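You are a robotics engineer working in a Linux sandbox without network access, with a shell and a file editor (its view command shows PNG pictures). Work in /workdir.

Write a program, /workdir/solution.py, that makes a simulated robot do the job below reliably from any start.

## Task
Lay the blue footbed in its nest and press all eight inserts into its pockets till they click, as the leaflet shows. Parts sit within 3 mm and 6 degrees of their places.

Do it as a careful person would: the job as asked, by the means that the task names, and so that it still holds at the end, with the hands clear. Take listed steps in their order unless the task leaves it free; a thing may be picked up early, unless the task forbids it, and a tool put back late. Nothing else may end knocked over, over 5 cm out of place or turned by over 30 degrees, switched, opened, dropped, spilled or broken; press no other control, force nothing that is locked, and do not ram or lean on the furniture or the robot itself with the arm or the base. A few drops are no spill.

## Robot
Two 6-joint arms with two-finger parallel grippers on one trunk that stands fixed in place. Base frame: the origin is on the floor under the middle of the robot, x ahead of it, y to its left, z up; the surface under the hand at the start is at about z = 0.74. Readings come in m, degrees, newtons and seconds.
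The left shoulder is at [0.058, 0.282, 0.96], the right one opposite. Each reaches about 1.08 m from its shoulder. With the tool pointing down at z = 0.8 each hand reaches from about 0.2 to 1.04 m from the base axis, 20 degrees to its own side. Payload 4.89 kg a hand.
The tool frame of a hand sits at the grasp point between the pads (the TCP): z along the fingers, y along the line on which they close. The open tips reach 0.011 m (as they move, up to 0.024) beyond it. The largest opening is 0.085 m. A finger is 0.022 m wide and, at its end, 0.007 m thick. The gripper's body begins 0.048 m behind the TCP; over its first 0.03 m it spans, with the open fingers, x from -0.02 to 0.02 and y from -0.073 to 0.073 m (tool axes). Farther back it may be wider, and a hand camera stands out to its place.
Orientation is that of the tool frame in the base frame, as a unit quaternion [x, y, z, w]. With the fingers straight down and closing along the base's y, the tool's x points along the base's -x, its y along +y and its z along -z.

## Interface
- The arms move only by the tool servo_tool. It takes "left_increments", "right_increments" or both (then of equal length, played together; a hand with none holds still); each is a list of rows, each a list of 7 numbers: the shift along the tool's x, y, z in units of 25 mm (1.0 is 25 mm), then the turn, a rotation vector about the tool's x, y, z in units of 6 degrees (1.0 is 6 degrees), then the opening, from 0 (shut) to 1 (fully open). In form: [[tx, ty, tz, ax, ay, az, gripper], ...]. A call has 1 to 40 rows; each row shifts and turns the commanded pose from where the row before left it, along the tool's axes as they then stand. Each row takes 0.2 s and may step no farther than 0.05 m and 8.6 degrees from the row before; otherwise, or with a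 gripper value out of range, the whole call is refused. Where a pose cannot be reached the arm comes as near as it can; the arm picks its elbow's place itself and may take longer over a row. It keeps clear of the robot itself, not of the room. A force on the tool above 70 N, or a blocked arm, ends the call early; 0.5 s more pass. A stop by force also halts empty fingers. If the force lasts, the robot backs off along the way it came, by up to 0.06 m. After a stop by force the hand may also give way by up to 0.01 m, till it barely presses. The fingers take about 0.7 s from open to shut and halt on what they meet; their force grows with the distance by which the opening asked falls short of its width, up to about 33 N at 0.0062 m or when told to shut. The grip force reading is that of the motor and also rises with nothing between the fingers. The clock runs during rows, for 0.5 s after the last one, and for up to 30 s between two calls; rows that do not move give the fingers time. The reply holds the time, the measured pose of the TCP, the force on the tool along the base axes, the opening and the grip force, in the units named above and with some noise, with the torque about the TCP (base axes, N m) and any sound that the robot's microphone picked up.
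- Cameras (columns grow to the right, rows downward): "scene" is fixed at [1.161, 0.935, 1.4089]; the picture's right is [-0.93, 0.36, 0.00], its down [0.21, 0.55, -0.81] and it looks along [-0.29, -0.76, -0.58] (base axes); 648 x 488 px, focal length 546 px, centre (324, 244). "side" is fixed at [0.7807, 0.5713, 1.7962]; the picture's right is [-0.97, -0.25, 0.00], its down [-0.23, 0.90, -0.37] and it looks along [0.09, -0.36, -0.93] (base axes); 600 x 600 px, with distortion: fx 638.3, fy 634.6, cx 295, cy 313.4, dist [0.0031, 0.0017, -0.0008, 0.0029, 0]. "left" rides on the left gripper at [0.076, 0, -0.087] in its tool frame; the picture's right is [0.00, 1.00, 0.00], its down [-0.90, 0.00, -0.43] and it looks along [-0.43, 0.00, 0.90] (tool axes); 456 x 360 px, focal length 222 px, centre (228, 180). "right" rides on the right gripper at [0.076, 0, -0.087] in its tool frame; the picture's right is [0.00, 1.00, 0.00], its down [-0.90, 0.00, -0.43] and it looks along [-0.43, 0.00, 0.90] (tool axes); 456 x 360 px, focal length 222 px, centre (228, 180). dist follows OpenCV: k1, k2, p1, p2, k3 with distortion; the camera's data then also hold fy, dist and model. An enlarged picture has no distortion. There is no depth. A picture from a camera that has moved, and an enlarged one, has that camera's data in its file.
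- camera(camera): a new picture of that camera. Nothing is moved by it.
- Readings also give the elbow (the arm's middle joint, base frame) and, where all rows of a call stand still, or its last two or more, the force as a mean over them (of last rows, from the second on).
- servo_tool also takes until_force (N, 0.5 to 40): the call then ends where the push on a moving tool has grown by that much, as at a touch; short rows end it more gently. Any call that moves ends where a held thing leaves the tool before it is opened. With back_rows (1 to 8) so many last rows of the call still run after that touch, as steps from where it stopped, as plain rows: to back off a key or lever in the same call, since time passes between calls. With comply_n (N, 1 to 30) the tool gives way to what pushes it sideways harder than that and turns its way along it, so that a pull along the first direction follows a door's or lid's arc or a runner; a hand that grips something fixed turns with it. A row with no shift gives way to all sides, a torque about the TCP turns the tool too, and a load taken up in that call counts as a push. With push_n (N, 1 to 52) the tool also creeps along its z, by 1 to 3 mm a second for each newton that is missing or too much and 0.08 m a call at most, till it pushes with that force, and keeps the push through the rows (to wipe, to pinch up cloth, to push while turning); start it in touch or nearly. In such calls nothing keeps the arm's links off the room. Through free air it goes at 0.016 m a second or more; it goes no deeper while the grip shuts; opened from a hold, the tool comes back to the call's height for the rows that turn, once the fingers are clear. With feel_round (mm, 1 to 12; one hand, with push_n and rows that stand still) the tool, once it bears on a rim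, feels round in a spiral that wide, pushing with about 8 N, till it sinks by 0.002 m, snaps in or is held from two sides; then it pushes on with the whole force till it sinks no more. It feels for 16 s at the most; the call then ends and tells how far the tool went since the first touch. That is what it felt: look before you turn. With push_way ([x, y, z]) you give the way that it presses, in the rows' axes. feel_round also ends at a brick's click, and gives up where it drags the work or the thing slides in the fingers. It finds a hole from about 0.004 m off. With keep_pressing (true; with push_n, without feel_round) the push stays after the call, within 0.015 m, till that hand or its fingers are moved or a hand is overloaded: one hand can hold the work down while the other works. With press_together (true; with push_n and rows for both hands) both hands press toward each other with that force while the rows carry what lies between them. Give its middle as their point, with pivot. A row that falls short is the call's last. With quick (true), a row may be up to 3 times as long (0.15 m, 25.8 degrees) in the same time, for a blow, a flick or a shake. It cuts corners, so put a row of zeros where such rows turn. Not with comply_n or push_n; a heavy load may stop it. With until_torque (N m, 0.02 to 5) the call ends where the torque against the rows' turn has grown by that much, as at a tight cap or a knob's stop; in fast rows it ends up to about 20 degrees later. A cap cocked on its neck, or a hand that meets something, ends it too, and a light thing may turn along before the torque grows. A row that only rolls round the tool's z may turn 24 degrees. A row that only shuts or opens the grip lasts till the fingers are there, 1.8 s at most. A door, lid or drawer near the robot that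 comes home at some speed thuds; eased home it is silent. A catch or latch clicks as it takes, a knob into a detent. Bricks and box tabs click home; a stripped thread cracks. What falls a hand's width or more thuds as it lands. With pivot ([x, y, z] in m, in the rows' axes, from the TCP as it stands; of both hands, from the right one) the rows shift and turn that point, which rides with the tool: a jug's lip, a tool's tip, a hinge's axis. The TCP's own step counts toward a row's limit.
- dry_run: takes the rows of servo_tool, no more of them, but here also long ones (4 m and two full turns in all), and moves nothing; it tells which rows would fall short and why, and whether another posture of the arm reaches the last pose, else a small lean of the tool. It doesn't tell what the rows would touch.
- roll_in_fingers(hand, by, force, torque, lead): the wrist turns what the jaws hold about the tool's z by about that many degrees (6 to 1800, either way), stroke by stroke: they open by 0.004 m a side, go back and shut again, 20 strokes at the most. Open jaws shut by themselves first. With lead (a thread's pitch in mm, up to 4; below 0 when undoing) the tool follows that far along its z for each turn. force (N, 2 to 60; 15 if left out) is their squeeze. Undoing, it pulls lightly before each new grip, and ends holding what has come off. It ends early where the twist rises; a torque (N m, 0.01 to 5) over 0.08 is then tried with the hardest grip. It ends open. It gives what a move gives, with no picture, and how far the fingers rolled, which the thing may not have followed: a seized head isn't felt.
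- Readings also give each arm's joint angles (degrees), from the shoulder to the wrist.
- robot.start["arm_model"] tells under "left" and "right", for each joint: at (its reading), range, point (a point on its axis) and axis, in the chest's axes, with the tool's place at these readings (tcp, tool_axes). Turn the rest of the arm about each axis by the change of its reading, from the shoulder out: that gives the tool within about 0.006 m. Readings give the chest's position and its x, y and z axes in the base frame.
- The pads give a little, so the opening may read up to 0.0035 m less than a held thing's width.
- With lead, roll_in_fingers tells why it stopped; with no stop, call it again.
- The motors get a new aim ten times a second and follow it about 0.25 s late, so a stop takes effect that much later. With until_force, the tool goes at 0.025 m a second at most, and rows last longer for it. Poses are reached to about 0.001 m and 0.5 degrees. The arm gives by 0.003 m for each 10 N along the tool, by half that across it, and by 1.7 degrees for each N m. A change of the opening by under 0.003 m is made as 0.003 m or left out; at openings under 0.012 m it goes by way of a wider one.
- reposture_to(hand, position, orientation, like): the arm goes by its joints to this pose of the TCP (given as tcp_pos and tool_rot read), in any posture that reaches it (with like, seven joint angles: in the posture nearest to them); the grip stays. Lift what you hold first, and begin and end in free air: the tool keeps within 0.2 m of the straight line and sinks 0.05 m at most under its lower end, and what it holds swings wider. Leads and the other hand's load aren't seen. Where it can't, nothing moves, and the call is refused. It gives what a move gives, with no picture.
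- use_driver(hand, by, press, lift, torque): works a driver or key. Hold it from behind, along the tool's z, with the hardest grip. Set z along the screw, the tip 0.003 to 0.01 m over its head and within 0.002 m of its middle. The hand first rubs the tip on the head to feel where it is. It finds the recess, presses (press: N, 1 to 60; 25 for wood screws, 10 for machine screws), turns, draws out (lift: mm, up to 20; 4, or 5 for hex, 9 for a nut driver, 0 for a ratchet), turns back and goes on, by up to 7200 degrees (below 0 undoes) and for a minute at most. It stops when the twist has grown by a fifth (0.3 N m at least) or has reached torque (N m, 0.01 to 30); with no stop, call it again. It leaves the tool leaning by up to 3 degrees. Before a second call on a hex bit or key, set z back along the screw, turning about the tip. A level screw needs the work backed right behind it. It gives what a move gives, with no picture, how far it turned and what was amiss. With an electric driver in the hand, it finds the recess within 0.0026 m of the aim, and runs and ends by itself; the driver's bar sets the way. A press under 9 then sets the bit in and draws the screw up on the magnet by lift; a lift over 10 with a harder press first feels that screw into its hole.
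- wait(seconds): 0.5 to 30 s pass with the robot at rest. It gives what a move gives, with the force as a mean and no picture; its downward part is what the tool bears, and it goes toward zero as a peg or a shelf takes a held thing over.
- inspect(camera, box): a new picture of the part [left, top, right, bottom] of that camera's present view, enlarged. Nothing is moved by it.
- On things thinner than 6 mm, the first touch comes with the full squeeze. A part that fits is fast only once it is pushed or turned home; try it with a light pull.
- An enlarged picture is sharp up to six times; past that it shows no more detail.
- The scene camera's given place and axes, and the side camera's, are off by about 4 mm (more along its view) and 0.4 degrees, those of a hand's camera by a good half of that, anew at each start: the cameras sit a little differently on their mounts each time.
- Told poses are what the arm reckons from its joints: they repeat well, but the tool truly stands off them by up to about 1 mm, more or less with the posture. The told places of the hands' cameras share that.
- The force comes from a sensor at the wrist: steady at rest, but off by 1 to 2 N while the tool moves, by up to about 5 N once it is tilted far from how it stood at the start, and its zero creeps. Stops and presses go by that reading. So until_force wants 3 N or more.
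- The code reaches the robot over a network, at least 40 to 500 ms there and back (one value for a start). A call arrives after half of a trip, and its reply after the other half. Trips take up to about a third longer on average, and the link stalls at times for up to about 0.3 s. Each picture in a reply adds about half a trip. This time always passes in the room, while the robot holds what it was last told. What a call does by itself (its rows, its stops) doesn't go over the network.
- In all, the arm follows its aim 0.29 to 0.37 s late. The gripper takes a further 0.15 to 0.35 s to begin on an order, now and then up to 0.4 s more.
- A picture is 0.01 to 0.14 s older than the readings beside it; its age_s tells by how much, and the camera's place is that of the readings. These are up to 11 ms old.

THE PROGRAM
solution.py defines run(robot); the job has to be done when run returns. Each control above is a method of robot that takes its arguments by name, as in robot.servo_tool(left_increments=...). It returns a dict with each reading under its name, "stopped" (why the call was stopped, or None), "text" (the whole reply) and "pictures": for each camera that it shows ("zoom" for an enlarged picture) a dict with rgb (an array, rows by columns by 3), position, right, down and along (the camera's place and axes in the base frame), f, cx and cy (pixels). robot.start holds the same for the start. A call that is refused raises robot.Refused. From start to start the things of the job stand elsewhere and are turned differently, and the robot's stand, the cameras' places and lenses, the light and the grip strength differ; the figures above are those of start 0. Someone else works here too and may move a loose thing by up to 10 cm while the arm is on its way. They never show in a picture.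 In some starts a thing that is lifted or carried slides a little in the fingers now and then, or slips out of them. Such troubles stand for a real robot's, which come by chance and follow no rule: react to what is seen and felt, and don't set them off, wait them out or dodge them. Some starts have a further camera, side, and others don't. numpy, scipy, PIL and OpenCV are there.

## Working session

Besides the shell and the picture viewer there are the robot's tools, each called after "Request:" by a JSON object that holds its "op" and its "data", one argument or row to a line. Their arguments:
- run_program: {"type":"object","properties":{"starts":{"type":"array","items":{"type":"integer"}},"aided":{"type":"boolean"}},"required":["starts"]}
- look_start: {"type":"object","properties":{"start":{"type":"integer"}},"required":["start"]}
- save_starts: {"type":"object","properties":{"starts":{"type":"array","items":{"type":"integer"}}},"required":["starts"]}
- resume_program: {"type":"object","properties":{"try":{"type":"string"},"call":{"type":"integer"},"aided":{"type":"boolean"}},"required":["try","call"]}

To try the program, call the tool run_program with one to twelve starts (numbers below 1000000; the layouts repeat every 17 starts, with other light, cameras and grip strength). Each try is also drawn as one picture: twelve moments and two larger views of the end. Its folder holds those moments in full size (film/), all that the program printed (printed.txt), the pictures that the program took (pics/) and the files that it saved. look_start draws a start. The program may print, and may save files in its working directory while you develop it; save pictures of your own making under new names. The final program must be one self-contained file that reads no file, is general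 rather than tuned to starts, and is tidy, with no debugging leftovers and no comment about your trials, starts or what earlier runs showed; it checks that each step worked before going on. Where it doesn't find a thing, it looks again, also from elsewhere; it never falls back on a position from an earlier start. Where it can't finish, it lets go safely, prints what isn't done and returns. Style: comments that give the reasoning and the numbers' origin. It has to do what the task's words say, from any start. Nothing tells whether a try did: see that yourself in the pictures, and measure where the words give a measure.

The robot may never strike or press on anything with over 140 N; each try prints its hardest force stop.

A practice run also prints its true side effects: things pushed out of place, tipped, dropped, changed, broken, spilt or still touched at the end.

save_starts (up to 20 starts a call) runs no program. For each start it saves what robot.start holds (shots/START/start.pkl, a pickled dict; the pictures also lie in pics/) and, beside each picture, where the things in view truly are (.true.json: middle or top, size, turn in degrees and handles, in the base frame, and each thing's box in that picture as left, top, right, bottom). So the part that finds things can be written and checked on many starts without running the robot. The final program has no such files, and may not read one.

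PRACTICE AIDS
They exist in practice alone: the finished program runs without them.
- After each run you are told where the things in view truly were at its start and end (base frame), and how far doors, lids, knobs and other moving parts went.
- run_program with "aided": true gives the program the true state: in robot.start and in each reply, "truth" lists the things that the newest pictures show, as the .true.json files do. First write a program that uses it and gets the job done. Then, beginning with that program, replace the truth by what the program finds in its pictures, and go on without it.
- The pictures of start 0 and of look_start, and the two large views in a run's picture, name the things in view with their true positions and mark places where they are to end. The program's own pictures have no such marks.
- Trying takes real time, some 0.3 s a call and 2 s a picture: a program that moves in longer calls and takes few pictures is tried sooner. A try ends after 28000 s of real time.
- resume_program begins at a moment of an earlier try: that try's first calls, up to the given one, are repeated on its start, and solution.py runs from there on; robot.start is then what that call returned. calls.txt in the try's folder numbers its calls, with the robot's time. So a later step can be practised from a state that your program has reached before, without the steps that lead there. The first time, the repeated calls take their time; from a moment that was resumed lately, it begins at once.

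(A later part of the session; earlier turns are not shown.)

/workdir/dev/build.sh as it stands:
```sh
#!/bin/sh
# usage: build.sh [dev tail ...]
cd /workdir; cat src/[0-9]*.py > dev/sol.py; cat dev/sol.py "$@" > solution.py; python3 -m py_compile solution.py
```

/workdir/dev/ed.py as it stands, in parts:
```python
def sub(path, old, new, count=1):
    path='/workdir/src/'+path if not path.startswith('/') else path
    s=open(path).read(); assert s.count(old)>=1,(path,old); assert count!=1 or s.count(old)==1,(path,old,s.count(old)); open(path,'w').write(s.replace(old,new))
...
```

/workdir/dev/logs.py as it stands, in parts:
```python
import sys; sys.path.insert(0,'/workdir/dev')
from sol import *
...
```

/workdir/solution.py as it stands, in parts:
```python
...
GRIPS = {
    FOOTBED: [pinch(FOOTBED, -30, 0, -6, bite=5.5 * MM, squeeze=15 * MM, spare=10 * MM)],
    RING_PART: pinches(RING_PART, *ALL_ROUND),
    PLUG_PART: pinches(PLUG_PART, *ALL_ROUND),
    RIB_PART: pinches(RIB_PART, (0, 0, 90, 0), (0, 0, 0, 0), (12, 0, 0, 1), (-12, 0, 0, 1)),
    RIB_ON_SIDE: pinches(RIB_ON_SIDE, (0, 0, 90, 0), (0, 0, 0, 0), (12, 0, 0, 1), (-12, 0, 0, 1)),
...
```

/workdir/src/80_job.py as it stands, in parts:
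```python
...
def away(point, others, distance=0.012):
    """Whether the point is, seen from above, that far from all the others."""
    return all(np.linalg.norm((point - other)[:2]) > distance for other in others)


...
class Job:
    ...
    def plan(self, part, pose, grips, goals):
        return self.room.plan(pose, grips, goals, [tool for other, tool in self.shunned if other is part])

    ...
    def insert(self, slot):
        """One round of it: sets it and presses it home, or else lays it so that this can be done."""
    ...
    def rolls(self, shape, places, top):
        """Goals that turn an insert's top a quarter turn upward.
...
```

```bash
cd /workdir && cat src/70_hand.py; sed -n 1,260p src/80_job.py
```

```text
# ---------------------------------------------------------------------------------- handling
CRUISE = 0.04   # over the table: the tallest things on it, a seated plug or a leaning rib, reach 0.03


class Setback(Exception):
    """A step didn't work out; it is begun again from a fresh look."""


class Hand:
    """Moves the left hand about the room, takes parts and puts them down."""

    def __init__(self, arm, eye, room):
        self.arm, self.eye, self.room = arm, eye, room
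        self.part = self.grip = None    # the load
        self.held = self.origin = None  # its pose in the tool frame, and where it was taken

    def points(self):
        points = hand_points(self.arm.jaws)
        return np.vstack([points, self.held @ self.part.corners]) if self.part else points

    def aloft(self, pose):
        """The pose, raised if need be until the hand and its load pass over everything."""
        return pose.raised(max(0.0, self.room.table + CRUISE - (pose @ self.points())[:, 2].min()))

    def within_bounds(self, pose):
        """The pose, drawn toward the shoulder until it is in reach and clear of the leaflet."""
        pose = self.aloft(pose)
        for _ in range(50):
            if self.arm.posture(pose)[0] < MOST_STRETCH and self.room.clear_of_leaflet(pose @ self.points()):
                break
            pose = pose.shifted(5 * MM * direction(heading(self.arm.base - pose.t)))
        return pose

    def move(self, *goals, step=0.02):
        if not self.arm.line(*goals, step=step):
            raise Setback(f"the move was cut short ({self.arm.stopped})")

    def travel(self, goal):
        """Up, and across to above the goal; the wrist turns the way that its last joint allows."""
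        arm = self.arm
        start, end = self.aloft(arm.aim), self.aloft(goal)
        roll = arm.posture(end)[1] - arm.posture(start)[1]
        spin = roll + wrap(end.yaw - start.yaw - roll)
        unspun = Pose(end.t, turn(-spin * UP) @ end.R)
        step = 0.03 if self.part else 0.045
        count = int(max(np.linalg.norm(end.t - start.t) / (0.9 * step), abs(spin) / 6.5)) + 1
        # Standing for a row at the top keeps the lagging arm from cutting the corner.
        way = [start, start] if start.t[2] > arm.aim.t[2] + MM else []
        for share in np.arange(1, count) / count:
            pose = start.toward(unspun, share)
            way.append(self.within_bounds(Pose(pose.t, turn(share * spin * UP) @ pose.R)))
        self.move(*way, end, step=step)
        arm.trust_reading()
        if np.linalg.norm(arm.pose.t - end.t) > 2 * MM:
            self.move(end)
        if self.part:
            self.check_load()

    def look_from(self, point, distance, side):
        """Brings the camera to that distance from the point, turned by `side` degrees round it.

        Far points are looked at with the hand leaning outward, which reaches farther.
        """
        yaw = heading(point - self.arm.base) + 8 + side
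        for lean in range(0, 36, 5):
            R = pointing_down(yaw, lean)
            camera = Pose(R=R) @ self.eye.in_tool
            pose = Pose(point - distance * camera.R[:, 2] - camera.t, R)
            if self.room.allows(pose):
                break
        self.arm.jaws = FULLY_OPEN
        self.travel(self.within_bounds(pose))

    def picture(self, part, pose, margin=0.015):
        return self.eye.wide() if part.radius > 0.1 else self.eye.close(pose.t, part.radius + margin)

    def take(self, part, pose, plan):
        """Takes the part, after a last look from just above it: it may have been moved."""
        arm, grip = self.arm, plan.grip
        arm.jaws = grip.open
        self.travel(pose @ Pose(0.025 * UP) @ plan.hold)
        view = self.picture(part, pose)
        for edges in (part.all_edges, part.edges):  # a pocket hides the foot
            seen, share = fit(edges, pose, within(3, 0.2, 0.2, 3 if part.twins else 0.01), [view], 3 * MM)
            if share > 0.55:
                break
        if share < 0.5:
            raise Setback("it is no longer where it was seen")
        tool = seen @ plan.hold
        self.move(seen @ Pose(0.012 * UP) @ plan.hold)
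        if arm.feel(tool, force=4) and np.linalg.norm(arm.pose.t - tool.t) > 1.5 * MM:
            raise Setback("a finger met something on the way down")
        if grip.dig:
            self.move(tool.raised(-grip.dig), step=2 * MM)
        arm.set_jaws(grip.shut)
        if not arm.gripping:
            arm.set_jaws(grip.open)
            raise Setback("the fingers closed on nothing")
        # Closing centres the part between the pads.
        held = arm.pose.inverse() @ seen
        self.part, self.grip, self.origin = part, grip, seen
        self.held = held.shifted([0, -(held @ grip.place.t)[1], 0])
        self.move(self.aloft(arm.aim), step=0.008)
        self.check_load()

    def check_load(self):
        if not self.arm.gripping:
            raise Setback("it slipped out of the fingers")

    def measure_load(self, view):
        """Updates the load's pose in the fingers, and returns its corners in the room.

        It is squashed to about the opening. The pads keep it centred and square between them,
        but it may have slid along them or swung about the closing line: a little, or else a lot.
        """
        part, to_part = self.part, self.held.inverse()
        scales = np.unique(np.minimum((self.arm.opening + MM * np.arange(-1.5, 3)) / self.grip.width, 1))
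        shapes = [part.all_edges.squashed(to_part.t, to_part.R[:, 1], scale) for scale in scales]
        expected = view.tool @ self.held
        axes, yaw = expected.R @ self.grip.place.R, 2 if part.twins else 0.01
        little = within((2, 0.4), 0.3, (0.5, 1.5), yaw, axes)
        much = within((6, 0.6), 2, (2, 10), 3 * yaw, axes)

        def best(stiffness, *searches):
            return max((fit(shape, expected.raised(-down * MM), stiffness, [view], reach * MM)
                        for shape in shapes for down, reach in searches), key=share_of)

        # A search that is longer than the side wall looks may take its foot for the top edge, so
        # short ones are tried too. One view tells depth poorly: a large slide has to fit clearly better.
        kept, slid = best(little, (0, 1.2), (0, 3)), best(much, (0, 3), (0, 8), (3, 1.2))
        pose, share = slid if share_of(slid) > share_of(kept) + 0.1 else kept
        if share < 0.45:
            raise Setback("its place in the fingers can't be made out")
        self.held = view.tool.inverse() @ pose
        return pose @ part.corners

    def tool_for(self, goal):
        return goal @ self.held.inverse()

    def lower(self, goal):
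        """Lowers the load to the goal, feeling for the last part. Returns by how much it fell short."""
        tool = self.tool_for(goal)
        self.move(tool.raised(0.012))
        self.arm.feel(tool)
        self.check_load()
        return (self.arm.pose @ self.held).t[2] - goal.t[2]

    def let_go(self):
        """Opens a little, so as not to brush the neighbours, and rises. Returns the part's pose."""
        pose = self.arm.pose @ self.held
        self.arm.set_jaws(self.grip.loose)
        self.part = None
        self.move(self.aloft(self.arm.aim.raised(0.02)))
        return pose

    def set_down(self, goal):
        self.travel(self.tool_for(goal))
        self.lower(goal.raised(-MM))
        return self.let_go()

    def touch(self, points):
        """Comes down with shut fingers on one of the points, as upright as it can. Returns the height felt."""
        self.arm.jaws = 0.0
        tools = [fingertips_on(point, heading(point - self.arm.base), lean, 0.0)
                 for lean in range(0, 30, 2) for point in points]
        tool = next(filter(self.room.allows, tools), tools[-1])
        self.travel(tool)
        self.move(tool.raised(0.012))
        if not self.arm.feel(tool.raised(-0.012)):
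            raise Setback("there was nothing to touch")
        return points[0][2] + self.arm.pose.t[2] - tool.t[2]


# --------------------------------------------------------------------------------------- job
TABLE = 0.74    # as told; the height that is worked with is felt on the nest
# Hand poses from which the camera covers the table; 1.06 m is over the leaflet's top edge.
SURVEYS = [
    [Pose([0.62, 0.12, 1.08], pointing_down(0, -8)), Pose([0.80, 0.05, 1.06], pointing_down(0)),
     Pose([0.88, 0.38, 1.06], pointing_down(0, 10))],
    [Pose([0.85, 0.55, 1.06], pointing_down(-40, 10)), Pose([0.65, 0.35, 1.06], pointing_down(-40)),
     Pose([0.60, 0.00, 1.06], pointing_down(-40))],
]
OUTLOOK = Pose([0.70, 0.12, 1.08], pointing_down(-10, 35))  # shows what stands at the table's far side
PARKED = [0.36, -0.36, 1.08]    # the right hand, out of the left one's way and view
# Heights over the table on which things lie flat.
FOOTBED_LEVELS = [0, BOARD.thick, NEST_PLATE.thick, FOOTBED_BOARD.thick]
INSERT_LEVELS = [0, BOARD.thick, NEST_PLATE.thick, NEST_PLATE.thick + FOOTBED.thick - POCKET_DEPTH,
                 NEST_PLATE.thick + FOOTBED.thick]
ROUNDS = 20     # allowed for each step; bringing a part nearer or turning it over takes one


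def misfit(pose, home, part):
    """How far a part is from its home: sideways and up (m), in yaw and in tilt (degrees)."""
    off = home.inverse() @ pose
    yaw = min(abs(wrap(off.yaw - twin)) for twin in part.twins) if part.twins else 0.0
    return np.hypot(*off.t[:2]), off.t[2], yaw, off.tilt


def away(point, others, distance=0.012):
    """Whether the point is, seen from above, that far from all the others."""
    return all(np.linalg.norm((point - other)[:2]) > distance for other in others)


def resting(part, pose, z):
    """The pose, raised or lowered so that the part's lowest point is at the height z."""
    return pose.raised(z - (pose @ part.corners)[:, 2].min())


class Job:
    def __init__(self, robot):
        self.robot = robot
        self.arm = Arm(robot, "left")
        self.eye = Eye(self.arm)
        self.room = Room(self.arm, TABLE)
        self.hand = Hand(self.arm, self.eye, self.room)
        self.prepared = False
        self.nest = None        # the pose of its plate, while that is known
        self.bed = None         # the footbed's pose, while it is known to lie in the nest
        self.seated = []        # the slots that are done
        self.clicked = set()    # the slots whose inserts were heard to snap
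        self.stubborn = None    # the slot that has just been pressed in vain
        self.upended = None     # a rib that isn't right side up: where it lies, which way its top faces
        self.doubts = 0         # looks in a row that haven't found the footbed in its nest
        self.views = []         # the latest survey
        self.cast = np.zeros(2)
        self.last_seen = {}     # by part
        self.shunned = []       # holds that have failed, as (part, tool pose)
        self.setbacks = 0

    # Finding things

    def survey(self, poses):
        self.arm.jaws, self.views = FULLY_OPEN, []
        for pose in poses:
            self.hand.travel(pose)
            self.views.append(self.eye.wide())
        self.cast = colour_cast(self.views)

    def places_like(self, part, views, floor, z=None):
        """Where these wide views show something like the part, best first."""
        found = []
        for score, pose in best_places(views, part, z or self.usual_height(part), self.cast, 5):
            if score > floor and away(pose.t, [other.t for other in found]):
                found.append(pose)
        return found

    def usual_height(self, part):
        return self.room.table + {FOOTBED: 0.02, NEST_MARK: NEST_PLATE.thick}.get(part, 0.014)

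    def leads(self, part):
        """Places worth a closer look: where it was last, then what old and new surveys show."""
        if part in self.last_seen:
            yield self.last_seen[part].t
        given = []
        for poses in [None] + SURVEYS:
            if poses:
                self.survey(poses)
            # What is only faintly like it has to wait until the table has been surveyed anew.
            found = self.places_like(part, self.views, FAINT if poses or part is NEST_MARK else LIKELY)
            found = [pose.t for pose in found if away(pose.t, given)][:3]
            given += found
            yield from found

    def sightings(self, part, distance, side):
        """Brings the camera before one thing after another that looks like the part from close by."""
        tried = []
        for lead in self.leads(part):
            self.hand.look_from(lead, distance, side)
            around = self.eye.wide()
            hits = [hit for hit in self.places_like(part, [around], FAINT, lead[2]) if away(hit.t, tried)]
            for hit in sorted(hits, key=lambda hit: away(hit.t, [lead], 0.02))[:2]:
                if tried or away(hit.t, [lead], 0.02):
                    self.hand.look_from(hit.t, distance, side)
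                    around = self.eye.wide()
                tried.append(hit.t)
                yield hit, around

    def locate(self, part):
        """Finds a part and measures it from two sides. Returns its shape as it lies, its pose and the views."""
        distance = 0.27 if part is FOOTBED else 0.2
        side = (0, 25, -25)[self.setbacks % 3]  # new sides after each setback
        for near, around in self.sightings(part, distance, side - 28):
            views = [around if part is FOOTBED else self.hand.picture(part, near, 0.02)]
            self.hand.look_from(near.t, distance, side + 28)
            views.append(self.hand.picture(part, near, 0.02))
            guesses = [(shape, shape.all_edges) for shape in part.shapes]
            if self.over(FOOTBED, near):    # a pocket hides the foot
                guesses += [(shape, shape.edges) for shape in part.shapes]
            shape, edges, pose, share = exact_pose(part, guesses, views, near.t, self.cast)
            done = any(slot.part is part and self.in_pocket(slot, pose) for slot in self.seated)
            if share > 0.6 and has_colour(shape, pose, views, self.cast) and self.stands_out(pose) and not done:
                self.last_seen[part] = pose = self.levelled(shape, edges, pose, share, views)
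                self.note_inserts([around], shape, pose)
                return shape, pose, views
        raise Setback("it can't be found")

    def over(self, base, pose):
        """Whether the pose is over the footbed in its nest, or over the nest's plate."""
        return self.bed is not None and base.covers(self.bed.inverse() @ pose.t)

    def stands_out(self, pose):
        """Empty pockets and the nest's rim look like inserts, too, but nothing stands on them."""
        lowest = (NEST_PLATE.thick + FOOTBED.thick + 1.5 * MM if self.over(FOOTBED, pose)
                  else NEST_PLATE.thick + 6 * MM if self.over(NEST_PLATE, pose) else 5 * MM)
        return lowest < pose.t[2] - self.room.table < 0.05

    def levelled(self, part, edges, pose, share, views):
        """Most parts lie flat on something of known height; two views tell it only to a millimetre."""
        most_tilt, levels = (2, FOOTBED_LEVELS) if part is FOOTBED else (6, INSERT_LEVELS)
        if pose.tilt < most_tilt:
            flat, agrees = fit(edges, Pose.flat(pose.t, pose.yaw), within(1, 1, 0.01, 1), views, 2 * MM)
            if agrees > share - 0.1:
                top = min(self.room.table + part.thick + np.array(levels), key=lambda z: abs(z - flat.t[2]))
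                return flat.at_height(top) if abs(top - flat.t[2]) < 2.5 * MM else flat
        return pose

    def find_mark(self):
        """The pose of the mark on the nest."""
        for lead in self.leads(NEST_MARK):
            self.hand.look_from(lead, 0.25, 0)
            view = self.eye.wide()
            covers = [self.last_seen[FOOTBED] @ FOOTBED.corners] if FOOTBED in self.last_seen else []
            stiffness = within(10, 0.3 if self.prepared else 5, 0.2, 4)
            marks = [fit(NEST_MARK.edges, pose, stiffness, [view], 8 * MM, covers)
                     for pose in self.places_like(NEST_MARK, [view], FAINT)]   # it has no colour
            mark, share = max(marks, key=share_of, default=(None, 0))
            if share > 0.65:
                return Pose.flat(mark.t, mark.yaw)
        raise Setback("the nest can't be found")

    # Keeping track of what stands where

    def note_inserts(self, views, wanted=None, at=None, name="inserts"):
        """Enters the loose inserts as obstacles; wide views place them to about 2 mm."""
        self.room.solids[name] = solids = []
        for part in {slot.part for slot in SLOTS if slot not in self.seated}:
            count = sum(slot.part is part and slot not in self.seated for slot in SLOTS)
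            for pose in self.places_like(part, views, LIKELY)[:count]:
                if not wanted or not wanted.covers(at.inverse() @ pose.t):
                    solids.append(Solid(part, pose.raised(3 * MM), 2 * MM))

    def note_bed(self, pose):
        """Seated inserts are entered 1 mm low: a finger that sets a neighbour may come down on them."""
        self.bed = pose
        FOOTBED.fill(self.seated)
        self.room.solids["footbed"] = [] if pose is None else (
            [Solid(FOOTBED, pose)] + [Solid(slot.part, pose @ slot.place.raised(-MM)) for slot in self.seated])

    def note_nest(self, pose):
        self.nest = self.last_seen[NEST_MARK] = pose
        self.room.solids["nest"] = [Solid(NEST_PLATE, pose)] + [Solid(PIN, pose @ pin) for pin in PIN_PLACES]
        self.room.ground = np.vstack([self.room.ground, pose @ NEST_PLATE.corners])

    def note_surroundings(self, outlook):
        """Enters the leaflet, the inserts' board, the mat and the crumpled cloth."""
        room = self.room
        leaflet, share = find_leaflet([outlook] + self.views, room.table)
        if share < 0.4:
            raise Setback("the leaflet, which the hand has to keep clear of, can't be found")
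        room.solids["leaflet"] = [Solid(LEAFLET, leaflet)]
        room.table_yaw = leaflet.yaw    # it stands along the table's far side
        room.ground = find_patch(self.views, "mat", room.table, self.cast)
        cloth = find_patch(self.views, "yellow", room.table + 0.02, self.cast)
        if len(cloth):
            middle = cloth.mean(0)
            heap = Part("yellow", resample((cloth - middle)[:, :2], 5 * MM), thick=0.06)
            room.solids["cloth"] = [Solid(heap, Pose(middle).at_height(room.table + heap.thick))]
        boards = [fit(BOARD.edges, pose, within(10, 0.5, 0.1, 4), self.views, 8 * MM)
                  for _, pose in best_places(self.views, BOARD, room.table + BOARD.thick, self.cast)[:6]]
        board, share = max(boards, key=share_of)
        if share > 0.5:
            board = Pose.flat([*board.t[:2], room.table + BOARD.thick], board.yaw)
            room.solids["board"] = [Solid(BOARD, board)]
            room.ground = np.vstack([room.ground, board @ BOARD.corners])

    def free_places(self, part, pose, count, suits=lambda place: True):
        self.note_inserts(self.views, name="inserts in the survey")
        places = ((cost, place) for cost, place in self.room.free_places(part, pose) if suits(place))
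        places = list(itertools.islice(places, count))
        del self.room.solids["inserts in the survey"]
        return places

    def plan(self, part, pose, grips, goals):
        return self.room.plan(pose, grips, goals, [tool for other, tool in self.shunned if other is part])

    def take(self, part, pose, plan):
        """The hold counts as failed until the part has been let go where it should be."""
        if not plan:
            raise Setback("there is no way to take it")
        self.shunned.append((part, pose @ plan.hold))
        self.hand.take(part, pose, plan)

    def bring(self, shape, pose, plan):
        self.take(shape, pose, plan)
        self.last_seen[shape.kind] = self.hand.set_down(plan.goal)
        self.shunned.pop()

    # Getting ready

    def prepare(self):
        """Surveys the table, feels its height on the nest, and calibrates the camera there."""
        hand, eye = self.hand, self.eye
        eye.mount, self.arm.jaws = Pose(), FULLY_OPEN
        hand.travel(OUTLOOK.shifted([0, (0, 0.15, -0.1)[self.setbacks % 3], 0]))
        outlook = eye.wide()
        self.survey(SURVEYS[self.setbacks % 2])
        self.note_surroundings(outlook)
        mark = self.find_mark()
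        height = hand.touch(mark @ [[x, 0.005, 0] for x in (0, -0.04, 0.04, -0.08, 0.08)])
        views, self.arm.jaws = [], FULLY_OPEN
        for yaw in (80, 0, -80):
            hand.travel(hand.within_bounds(Pose(mark.t + 0.05 * direction(yaw) + 0.1 * UP, pointing_down(yaw))))
            views.append(eye.wide())
        mark = eye.calibrate(views, NEST_MARK.edges, mark.at_height(height) @ MARK_PLACE)
        if min(fit(NEST_MARK.edges, mark, within(0.1, 0.1, 0.05, 0.05), [view], MM)[1] for view in views) < 0.6:
            raise Setback("the views of the nest don't agree")
        self.room.table = height - NEST_PLATE.thick
        for view in [outlook] + self.views:
            view.camera = view.told @ eye.mount
        self.note_surroundings(outlook)
        self.note_nest(mark @ MARK_PLACE.inverse())
        self.prepared = True

    # The footbed

    def lay_footbed(self):
        """One round of it: finds it in the nest, or lays it there, or brings it nearer."""
        room = self.room
        _, pose, views = self.locate(FOOTBED)
        self.doubts = 0 if self.lies_in_nest(pose, views) else self.doubts + 1
        if not self.doubts:
```

```bash
cd /workdir && sed -n 260,530p src/80_job.py; cat dev/trace.py dev/drop.py dev/sum.py
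```

```text
        if not self.doubts:
            return
        if self.seated and self.doubts < 4:     # squeezing it would pop the inserts out
            raise Setback("it doesn't seem to lie in its nest")
        if self.nest is None:
            self.note_nest(self.find_mark().at_height(room.table + NEST_PLATE.thick))
        if "footbed's board" not in room.solids:
            room.solids["footbed's board"] = [Solid(FOOTBED_BOARD, pose.raised(-FOOTBED.thick))]
            room.ground = np.vstack([room.ground, pose @ FOOTBED.corners])

        def by_waist(place, most_lean):
            plan = room.plan(place, GRIPS[FOOTBED], [(0, self.nest @ BED_PLACE)])
            return plan if plan and plan.hold.tilt < most_lean else None

        plan = by_waist(pose, 18)
        if plan:
            self.hand.take(FOOTBED, pose, plan)
            self.last_seen[FOOTBED] = self.set_in_nest()
        else:
            places = self.free_places(FOOTBED, pose, 30, lambda place: by_waist(place, 10))
            self.bring(FOOTBED, pose, self.plan(FOOTBED, pose, GRIPS[FOOTBED] + RIM_GRIPS, places))

    def lies_in_nest(self, pose, views):
        """Whether the plate shows all round the footbed, which lies flat on it between the pins."""
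        under = Pose.flat([*pose.t[:2], self.room.table + NEST_PLATE.thick], pose.yaw)
        nest, share = fit(NEST_PLATE.edges, under, within(3, 0.3, 0.1, 2), views, 4 * MM, [pose @ FOOTBED.corners])
        side, up, yaw, tilt = misfit(pose, nest @ BED_PLACE, FOOTBED)
        if share < 0.5 or side > 2.5 * MM or abs(up) > 1.7 * MM or yaw > 1.5 or tilt > 1.2:
            return False
        self.note_nest(under)
        self.note_bed(under @ BED_PLACE)
        return True

    def set_in_nest(self):
        """Sets the held footbed between the pins and lets go. Returns where it then lies.

        It hides the nest from straight above, so the last look is from 8 cm to the side.
        """
        hand = self.hand
        for _ in range(3):
            tools = [hand.aloft(hand.tool_for(self.nest @ Pose([0, y, 0.02]))) for y in (0.08, -0.08)]
            hand.travel(min(tools, key=lambda tool: np.linalg.norm(tool.t - self.arm.pose.t)
                            + (not self.room.allows(tool))))
            view = self.eye.wide()
            mark, share = fit(NEST_MARK.edges, self.nest @ MARK_PLACE, within(3, 0.2, 0.1, 1), [view],
                              4 * MM, [hand.measure_load(view)])
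            if share < 0.6:
                self.nest = None
                raise Setback("the nest is no longer where it was")
            home = mark @ MARK_PLACE.inverse() @ BED_PLACE
            hand.travel(hand.tool_for(home))
            hand.measure_load(self.eye.wide())
            if hand.lower(home.raised(-MM)) < 3.5 * MM:     # the pins are 11 mm high
                break
        return hand.let_go()

    def measure_bed(self, view, cover):
        """Takes the footbed's place from the view that shows the insert, so that its errors cancel."""
        pose, share = fit(FOOTBED.all_edges, self.bed, within(2, 0.01, 0.01, 0.5), [view], 3 * MM, [cover])
        if share < 0.5:
            raise Setback("the footbed is no longer where it was")
        self.note_bed(pose)

    # The inserts

    def insert(self, slot):
        """One round of it: sets it and presses it home, or else lays it so that this can be done."""
        part = slot.part
        shape, pose, _ = self.locate(part)
        top = self.top_of(shape, pose)
        stubborn, self.stubborn = self.stubborn, None
        if top[2] > 0:
            for other in SLOTS:
                if other.part is part and other not in (*self.seated, stubborn) and self.in_pocket(other, pose):
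                    return self.press(other)
            plan = self.plan(part, pose, GRIPS[part], self.entries(slot))
            if plan:
                self.take(part, pose, plan)
                self.clicked.discard(slot)
                if not self.in_pocket(slot, self.enter(slot, self.bed.inverse() @ plan.goal)):
                    raise Setback("it lies beside its pocket")
                self.shunned.pop()
                return self.press(slot)
        self.rearrange(shape, pose, top)

    def rearrange(self, shape, pose, top):
        """Lays an insert on the bare table, within better reach or with its top nearer to upward."""
        def rolled(start, places):
            return self.plan(shape, start, GRIPS[shape], self.rolls(shape, places, top))

        upright, places = top[2] > 0, self.free_places(shape, pose, 60)
        plan = not upright and rolled(pose, places)
        if not upright and not plan:
            places = self.free_places(shape, pose, 60, lambda place: rolled(place, [(0, place)]))
        self.bring(shape, pose, plan or self.plan(shape, pose, GRIPS[shape] + TIGHT_GRIPS[shape], places))
        laid = self.last_seen[shape.kind]
        self.upended = None if upright else (laid.t, laid.R @ top)

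    def top_of(self, shape, pose):
        """Which way the insert's top faces, in the frame of its pose.

        A rib looks the same on both faces, but clicks only right side up. Unless better is known,
        one that lies flat counts as right, and one on its side as having rolled off the board.
        """
        if shape.kind is not RIB_PART:
            return shape.top
        way = UP
        if self.upended and not away(pose.t, [self.upended[0]], 0.025):
            way = self.upended[1]
        elif shape is RIB_ON_SIDE and "board" in self.room.solids:
            way = self.room.solids["board"][0].side_toward(pose.t)
        return shape.top if way @ pose.R @ shape.top >= 0 else -shape.top

    def rolls(self, shape, places, top):
        """Goals that turn an insert's top a quarter turn upward.

        Taken with the hand leaning one way, it is let go with the hand leaning the other way,
        past its tipping point: about 35 degrees from its side, 55 degrees from a face.
        """
        angles = top[1] * np.array([64, 52]) if top[1] else [-64, 64]
        return [(cost + (gap + 64 - abs(angle)) / 2,
                 resting(shape, place @ Pose(R=turn([angle, 0, 0])), self.room.table + gap * MM))
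                for cost, place in places for angle in angles for gap in (2, 4, 6, 8)]

    def tipped(self, slot, pose, degrees, depth=0.0):
        """The pose, tipped so that the hand leans outward, at that depth in the pocket."""
        across = direction(heading(pose.t - self.arm.base) - 90)
        return resting(slot.part, Pose(pose.t, turn(degrees * across) @ pose.R), self.bed.t[2] + slot.rim - depth)

    def entries(self, slot):
        """Poses in which the insert may be let go, with their costs.

        Best is level and 1 mm into the pocket or more. For a far pocket it may be tipped
        outward with the hand, and next to seated inserts it may have to drop from the rim.
        """
        home = self.bed @ slot.place
        return [(2 * tip + 6 * (1 - depth), self.tipped(slot, home @ Pose(R=turn(yaw * UP)), tip, depth * MM))
                for yaw in slot.part.twins or range(0, 360, 15) for tip in (0, 3, 6) for depth in (1, 0)]

    def enter(self, slot, place):
        """Sets the held insert into its pocket and lets go. Returns where it then lies.

        `place` is the planned pose in the footbed's frame. Where the insert lands on the rim,
        it is tried again a little to each side, along the pads, where the camera is least sure.
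        """
        arm, hand, part = self.arm, self.hand, slot.part
        for aside in (0, 0.7 * MM, -0.7 * MM, 0):
            hand.travel(hand.tool_for(self.bed @ place))
            view = self.eye.close((self.bed @ place).t + 0.008 * UP, 0.055)
            self.measure_bed(view, hand.measure_load(view))
            goal = (self.bed @ place).shifted(aside * arm.aim.R[:, 0])
            rims = [self.tipped(slot, goal, tip) for tip in (0, 2, 4)]
            rim = next((rim for rim in rims if arm.reaches(hand.tool_for(rim))), rims[-1])
            # As deep as the fingers allow, but short of the snap.
            fingers = hand.tool_for(rim) @ hand_points(arm.jaws, hand.grip.loose)
            depth = np.clip(self.room.gap(fingers) - 0.5 * MM, MM, slot.rim + 3.5 * MM)
            sunk = depth - hand.lower(rim.raised(-depth))
            if sunk < -3 * MM:
                raise Setback("it can't be brought down to its pocket")
            if sunk > min(0.7 * MM, depth - 0.6 * MM):
                break
        pose = self.last_seen[part] = hand.let_go()
        view = hand.picture(part, pose, 0.025)
        # It has dropped to its snap, or else it has stayed where it was let go.
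        pose, share = max((fit(part.edges, prior, within(1.5, 1, 4, 3 if part.twins else 0.01), [view], 3 * MM)
                           for prior in (pose.at_height((self.bed @ slot.place).t[2] + SNAP), pose)),
                          key=share_of)
        if share < 0.5:
            raise Setback("it isn't where it was let go")
        self.measure_bed(view, pose @ part.corners)
        return pose

    def in_pocket(self, slot, pose):
        side, up, yaw, tilt = misfit(pose, self.bed @ slot.place, slot.part)
        return side < 2.5 * MM and up < POCKET_DEPTH + 2 * MM and yaw < 5 and tilt < 15

    def press(self, slot):
        """Presses on the insert's middle with the fingertips, harder each time, until it snaps."""
        arm, home = self.arm, self.bed @ slot.place
        arm.jaws = 0.024 if slot.part is RING_PART else 0.0     # the ring is pressed on both sides
        roll = arm.posture(arm.aim)[1]
        tool = min((fingertips_on(home.t, yaw, lean, arm.jaws) for yaw in range(0, 360, 15) for lean in range(0, 17, 2)),
                   key=lambda tool: self.room.trouble(tool, arm.jaws) + tool.tilt / 4
                   + abs(arm.posture(tool)[1] - roll) / 200)
        self.hand.travel(tool)
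        self.hand.move(tool.raised(0.012))
        for force in (18, 32):
            arm.feel(tool.raised(-0.012), force)
            if arm.heard("snap", "click"):
                self.clicked.add(slot)
                break
        proud = arm.pose.t[2] - tool.t[2]
        self.hand.move(self.hand.aloft(tool))
        if slot not in self.clicked:
            self.stubborn = slot
            if slot.part is RIB_PART and proud < SNAP / 2:  # it went down with nothing to snap past
                self.upended = home.t, -UP
            raise Setback("it didn't click")
        if abs(proud) > 1.25 * SNAP:
            raise Setback("it isn't down in its pocket")
        self.upended = None
        self.seated.append(slot)
        self.last_seen.pop(slot.part, None)
        # After the last insert the footbed is looked at once more.
        self.note_bed(self.bed if len(self.seated) < len(SLOTS) else None)

    # The whole

    def clear_hand(self):
        """Puts back what the hand still holds after a setback, and rises."""
        hand, arm = self.hand, self.arm
        if hand.part:
            part = hand.part.kind
            self.last_seen[part] = (hand.set_down(hand.origin) if arm.gripping
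                                    else (arm.pose @ hand.held).at_height(self.usual_height(part)))
            hand.part = None
        hand.move(hand.aloft(arm.aim))

    def next_step(self):
        if self.arm.heard("pop"):   # an insert has come loose, so all are pressed again
            self.seated.clear()
            self.note_bed(None)
        if not self.prepared:
            return "find the nest", self.prepare
        if self.bed is None:
            return "lay the footbed in its nest", self.lay_footbed
        for slot in SLOTS:
            if slot not in self.seated:
                return f"press in the {slot.name}", functools.partial(self.insert, slot)
        return None, None

    def work(self):
        """Does the steps in their order. Returns the step at which it had to give up, or None."""
        rounds, tidy = collections.Counter(), True
        while True:
            name, step = self.next_step()
            if step is None or rounds[name] == ROUNDS:
                return name
            rounds[name] += 1
            try:
                if not tidy:
                    self.clear_hand()
                tidy = False
                step()
                tidy = True
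            except (Setback, self.robot.Refused) as setback:
                print(f"To {name}: {setback}.")
                self.setbacks += 1
                self.arm.aim = self.arm.pose
                self.note_bed(None)     # it may have been moved, so it is looked at again
            if self.bed:
                rounds["lay the footbed in its nest"] = 0

    def withdraw(self):
        try:
            self.clear_hand()
            self.hand.travel(SURVEYS[0][0])
        except (Setback, self.robot.Refused) as setback:
            print(f"To withdraw the hand: {setback}.")


def run(robot):
    right = Arm(robot, "right")
    right.line(Pose(PARKED, right.pose.R), step=0.045)
    job = Job(robot)
    undone = job.work()
    job.withdraw()
    missing = ", ".join(slot.name for slot in SLOTS if slot not in job.seated)
    print(f"Could not {undone}. Inserts not pressed in: {missing or 'none'}." if undone
          else "The footbed lies in its nest with all eight inserts clicked home.")


# ---- dev tracing
import pickle, time, traceback
LOG=[]; OUT=open('trace.txt','w'); STATE={}
def say(*a):
    arm=STATE.get('arm'); print('[%d v%d]'%(STATE.get('calls',0),len(LOG)),*a,file=OUT,flush=True)
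def P(p): return '(%.1f %.1f %.1f y%.1f t%.1f)'%(*(p.t*1e3),p.yaw,p.tilt) if p is not None else 'None'
def D(a,b):
    s,r=a.offset_from(b); return 'd(%.2f %.2f %.2f | %.1f %.1f %.1f)'%(*(s*1e3),*r)
def wrapm(cls,name,after=None,before=None):
    f=getattr(cls,name)
    def g(self,*a,**k):
        b=before(self,*a,**k) if before else None
        r=f(self,*a,**k)
        if after: after(self,r,b,*a,**k)
        return r
    setattr(cls,name,g)
wrapm(Eye,'as_view',lambda s,v,b,*a: LOG.append(('v',{k:((x.t,x.R) if isinstance(x,Pose) else x) for k,x in v.__dict__.items() if k!='tone'})))
def _read(s,r,b,reply):
    STATE['reply']=reply
    for l in reply['text'].split('\n'):
        if l.startswith('heard') or (l.startswith('stopped') and 'as much as was asked' not in l) or not (l.startswith(('left','right','chest','time','stopped')) or reply['time']==0): say('   text:',l[:200])
wrapm(Arm,'read',_read)
def F(s): r=STATE['reply']; return 'F%s op %.1f gf %.1f'%(r['left_wrist_force'],s.opening*1e3,r['left_grip_force'])
wrapm(Arm,'feel',lambda s,r,b,goal,force=3: say('  feel',force,r,D(s.pose,goal),F(s)))
wrapm(Arm,'set_jaws',lambda s,r,b,o: say('  jaws %.1f'%(o*1e3),F(s),D(s.pose,s.aim)))
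wrapm(Arm,'trust_reading',before=lambda s: say('  astray',D(s.pose,s.aim)) if np.linalg.norm(s.pose.t-s.aim.t)>.0013 or np.linalg.norm(s.pose.offset_from(s.aim)[1])>.7 else None)
_fit=fit
def fit(*a,**k):
    r=_fit(*a,**k); STATE.setdefault('fits',[]).append(r)
    if a[0] is NEST_MARK.edges and r[1]>.3: say('  markfit',D(r[0],a[1]),'%.2f'%r[1])
    return r
def last(): return STATE['fits'][-1]
_ex=exact_pose
def NM(p): return [k for k,x in globals().items() if x is p][0]
def exact_pose(part,g,views,near,cast):
    r=_ex(part,g,views,near,cast); say(' exact',part.colour,P(r[2]),NM(r[0]),'' if r[1] is r[0].all_edges else 'top','%.2f'%r[3]); return r
wrapm(Eye,'calibrate',lambda s,r,b,*a: say(' calibrated',P(r),D(s.mount,Pose())))
wrapm(Room,'plan',lambda s,r,b,pose,grips,goals,*a: say(' plan',len(goals),r and ('cost %.1f w %.1f bite %.1f'%(r.cost,r.grip.width*1e3,r.grip.bite*1e3),'take',P(pose@r.hold),'goal',P(r.goal))) if a and len(goals)>8 else None)
wrapm(Hand,'take',lambda s,r,b,part,pose,plan: say(' took',D(last()[0],pose),'%.2f'%last()[1],F(s.arm)))
ML=[]
def _ml(s,r,b,v):
    ML.append(dict(v=len(LOG),part=[k for k,x in globals().items() if x is s.part][0],grip=((s.grip.place.t,s.grip.place.R),s.grip.width),before=(b[0].t,b[0].R),after=(s.held.t,s.held.R)))
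    sh=[x[1] for x in STATE['fits'][b[1]:]]; say(' in hand',D(s.held,b[0]),np.round(sh,2),F(s.arm))
wrapm(Hand,'measure_load',_ml,lambda s,v:(s.held,len(STATE['fits'])))
wrapm(Job,'measure_bed',lambda s,r,b,*a: say(' bed',D(s.bed,b),'%.2f'%last()[1]),lambda s,*a:s.bed)
wrapm(Job,'in_pocket',lambda s,r,b,slot,pose: say(' pocket',r,D(pose,s.bed@slot.place)) if np.linalg.norm(pose.t-(s.bed@slot.place).t)<.03 else None)
wrapm(Job,'next_step',lambda s,r,b: say('==',r[0],'t',STATE['reply']['time']))
wrapm(Job,'find_mark',lambda s,r,b: say(' mark',P(r)))
wrapm(Job,'note_surroundings',lambda s,r,b,o: say(' room',{k:[P(x.to_own.inverse()) for x in v][:1] for k,v in s.room.solids.items()},len(s.room.ground)))
_si=Setback.__init__
def _init(s,*a): _si(s,*a); say('!! SETBACK',*a)
Setback.__init__=_init
wrapm(Job,'levelled',lambda s,r,b,part,e,pose,share,v: say(' levelled',D(r,pose),'%.2f'%last()[1]) if r is not pose else say(' not level'))
wrapm(Job,'lies_in_nest',lambda s,r,b,pose,v: say(' in nest',r,D(last()[0]@BED_PLACE,pose),'%.2f'%last()[1]))
wrapm(Job,'top_of',lambda s,r,b,shape,pose: say(' top',r,np.round(pose.R@r,2)) if r[2]<1 else None)
_fl=find_leaflet
def find_leaflet(*a):
    r=_fl(*a); say(' leaflet %.2f'%r[1]); return r
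_feel=Arm.feel
def feel(s,goal,force=3.0):
    STATE['pre']=s.pose.offset_from(s.aim)[0]*1e3; return _feel(s,goal,force)
Arm.feel=feel
wrapm(Hand,'lower',lambda s,r,b,g: say('  lowered short %.2f'%(r*1e3),'pre',np.round(STATE['pre'],2),'goal',P(g)))
class Counting:
    def __init__(s,r): s.r=r
    def __getattr__(s,n):
        x=getattr(s.r,n)
        if n in('start','Refused'): return x
        def g(**k): STATE['calls']=STATE.get('calls',0)+1; return x(**k)
        return g
_run=run
def run(robot):
    try: _run(Counting(robot))
    finally: pickle.dump(LOG,open('log.pkl','wb')); pickle.dump(ML,open('ml.pkl','wb'))

_follow=Arm.follow; _take=Hand.take; DROP={'armed':False,'n':collections.Counter()}
def take(s,part,pose,plan):
    _take(s,part,pose,plan)
    if 'rng' not in DROP: DROP['rng']=np.random.default_rng(int(s.eye.lens[0]*1e4+pose.t[0]*1e7)%2**31)
    DROP['armed']=DROP['n'][part]<(3 if part is PLUG_PART else 2 if part is RIB_PART else 1) and DROP['rng'].random()<(.3 if part is FOOTBED else .8); DROP['part']=part
def follow(s,poses,**g):
    if not (DROP['armed'] and len(poses)>5 and not g): return _follow(s,poses,**g)
    DROP['armed']=False; DROP['n'][DROP['part']]+=1
    k=int(DROP['rng'].integers(0,min(len(poses),38)-2)); path=[s.aim]+poses[:k+3]
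    steps=[a.inverse()@b for a,b in zip(path,path[1:])]
    rows=[[*st.t/.025,*turn_vector(st.R)/6,min(1,(s.jaws+(.016 if i>=k else 0))/FULLY_OPEN)] for i,st in enumerate(steps)]
    s.read(s.robot.servo_tool(left_increments=np.array(rows).tolist())); s.aim=path[-1]; s.jaws=rows[-1][-1]*FULLY_OPEN
    t=s.robot.camera(camera='scene').get('truth'); t=t['things'] if isinstance(t,dict) else t
    x=min((x for x in t if x['name'] not in('cushion board','footbed nest') and (x['name']!='blue footbed' or DROP['part'] is FOOTBED) and {'red':'plug','orange':'ring','white':'rib'}.get(DROP['part'].colour,DROP['part'].colour) in x['name'] and 'cloth' not in x['name']),key=lambda x:np.linalg.norm(np.array(x['centre'])-s.pose.t),default={})
    say('DROPPED',x.get('name'),x.get('centre'),'tilt',x.get('tilt')); s.stopped='test drop'; return False
Hand.take=take; Arm.follow=follow
_work=Job.work
def work(s):
    import builtins; p=builtins.print
    builtins.print=lambda *a,**k: p(*a,**k) if k or 'test drop' not in str(a) else None
    return _work(s)
Job.work=work
import sys,glob,re
run=int(sys.argv[1]); sts=sys.argv[2:]
for d in sorted(glob.glob(f'/workdir/runs/{run:03d}_start*'),key=lambda d:int(d.split('start')[1])):
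    s=d.split('start')[1]
    if sts and s not in sts: continue
    T=open(d+'/trace.txt').read().split('\n'); out=[]
    for l in T:
        m=re.match(r'\[(\d+) v(\d+)\] +(.*)',l)
        if not m: continue
        c,v,t=m.groups()
        if t.startswith('=='): out.append('|'+(re.sub(r'.*(the) ','',t.split(' t ')[0])[:3] if 'None' not in t else 'END'+t.split(' t ')[1]))
        elif t.startswith('!!'): out.append(f'!![{c} v{v}] {t[11:60]}')
        elif t.startswith('leaflet'): out.append('L'+t[8:])
        elif t.startswith('in nest True'): out.append('N'+t[-4:])
        elif t.startswith('lowered'): out.append('s%.1f'%float(t.split()[2]))
        elif t.startswith('pocket'): g=re.findall(r'-?[\d.]+',t); out.append('p(%.1f %.1f)'%((float(g[0])**2+float(g[1])**2)**.5,float(g[2])))
        elif t.startswith('feel 32'): out.append('F32')
    print(s,' '.join(out))
```

```bash
cd /workdir && cat dev/ed.py && cat > /tmp/e.py <<'EOF'
import sys; sys.path.insert(0,'/workdir/dev')
from ed import *
sub('80_job.py','''            return self.plan(shape, start, GRIPS[shape], self.rolls(shape, places, top))
''','''            return self.room.plan(start, GRIPS[shape], self.rolls(shape, places, top))
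''')
sub('80_job.py','away(hit.t, [lead], 0.02))[:2]:','away(hit.t, [lead], 0.02))[:3]:')
sub('80_job.py','''            except (Setback, self.robot.Refused) as setback:
                print(f"To {name}: {setback}.")''','''            except Exception as setback:    # also a refused call, or a picture that upsets a fit
                print(f"To {name}: {setback}.")''')
sub('80_job.py','''        except (Setback, self.robot.Refused) as setback:
            print(f"To withdraw''','''        except Exception as setback:
            print(f"To withdraw''')
EOF
python3 /tmp/e.py && dev/build.sh dev/trace.py && wc -l solution.py && awk 'length>110{print FILENAME": "FNR": "length}' src/*.py
```

```text
def sub(path, old, new, count=1):
    path='/workdir/src/'+path if not path.startswith('/') else path
    s=open(path).read(); assert s.count(old)>=1,(path,old); assert count!=1 or s.count(old)==1,(path,old,s.count(old)); open(path,'w').write(s.replace(old,new))
def between(path,a,b,new):
    path='/workdir/src/'+path
    s=open(path).read(); i=s.index(a); j=s.index(b,i+1) if b else len(s); open(path,'w').write(s[:i]+new+s[j:])
1817 solution.py
src/40_vision.py: 102: 111
src/40_vision.py: 201: 119
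src/50_search.py: 35: 112
src/70_hand.py: 164: 111
src/80_job.py: 108: 112
src/80_job.py: 120: 112
src/80_job.py: 176: 111
src/80_job.py: 241: 112
src/80_job.py: 244: 112
src/80_job.py: 285: 115
src/80_job.py: 333: 112
src/80_job.py: 387: 114
src/80_job.py: 424: 111
src/80_job.py: 441: 121
```

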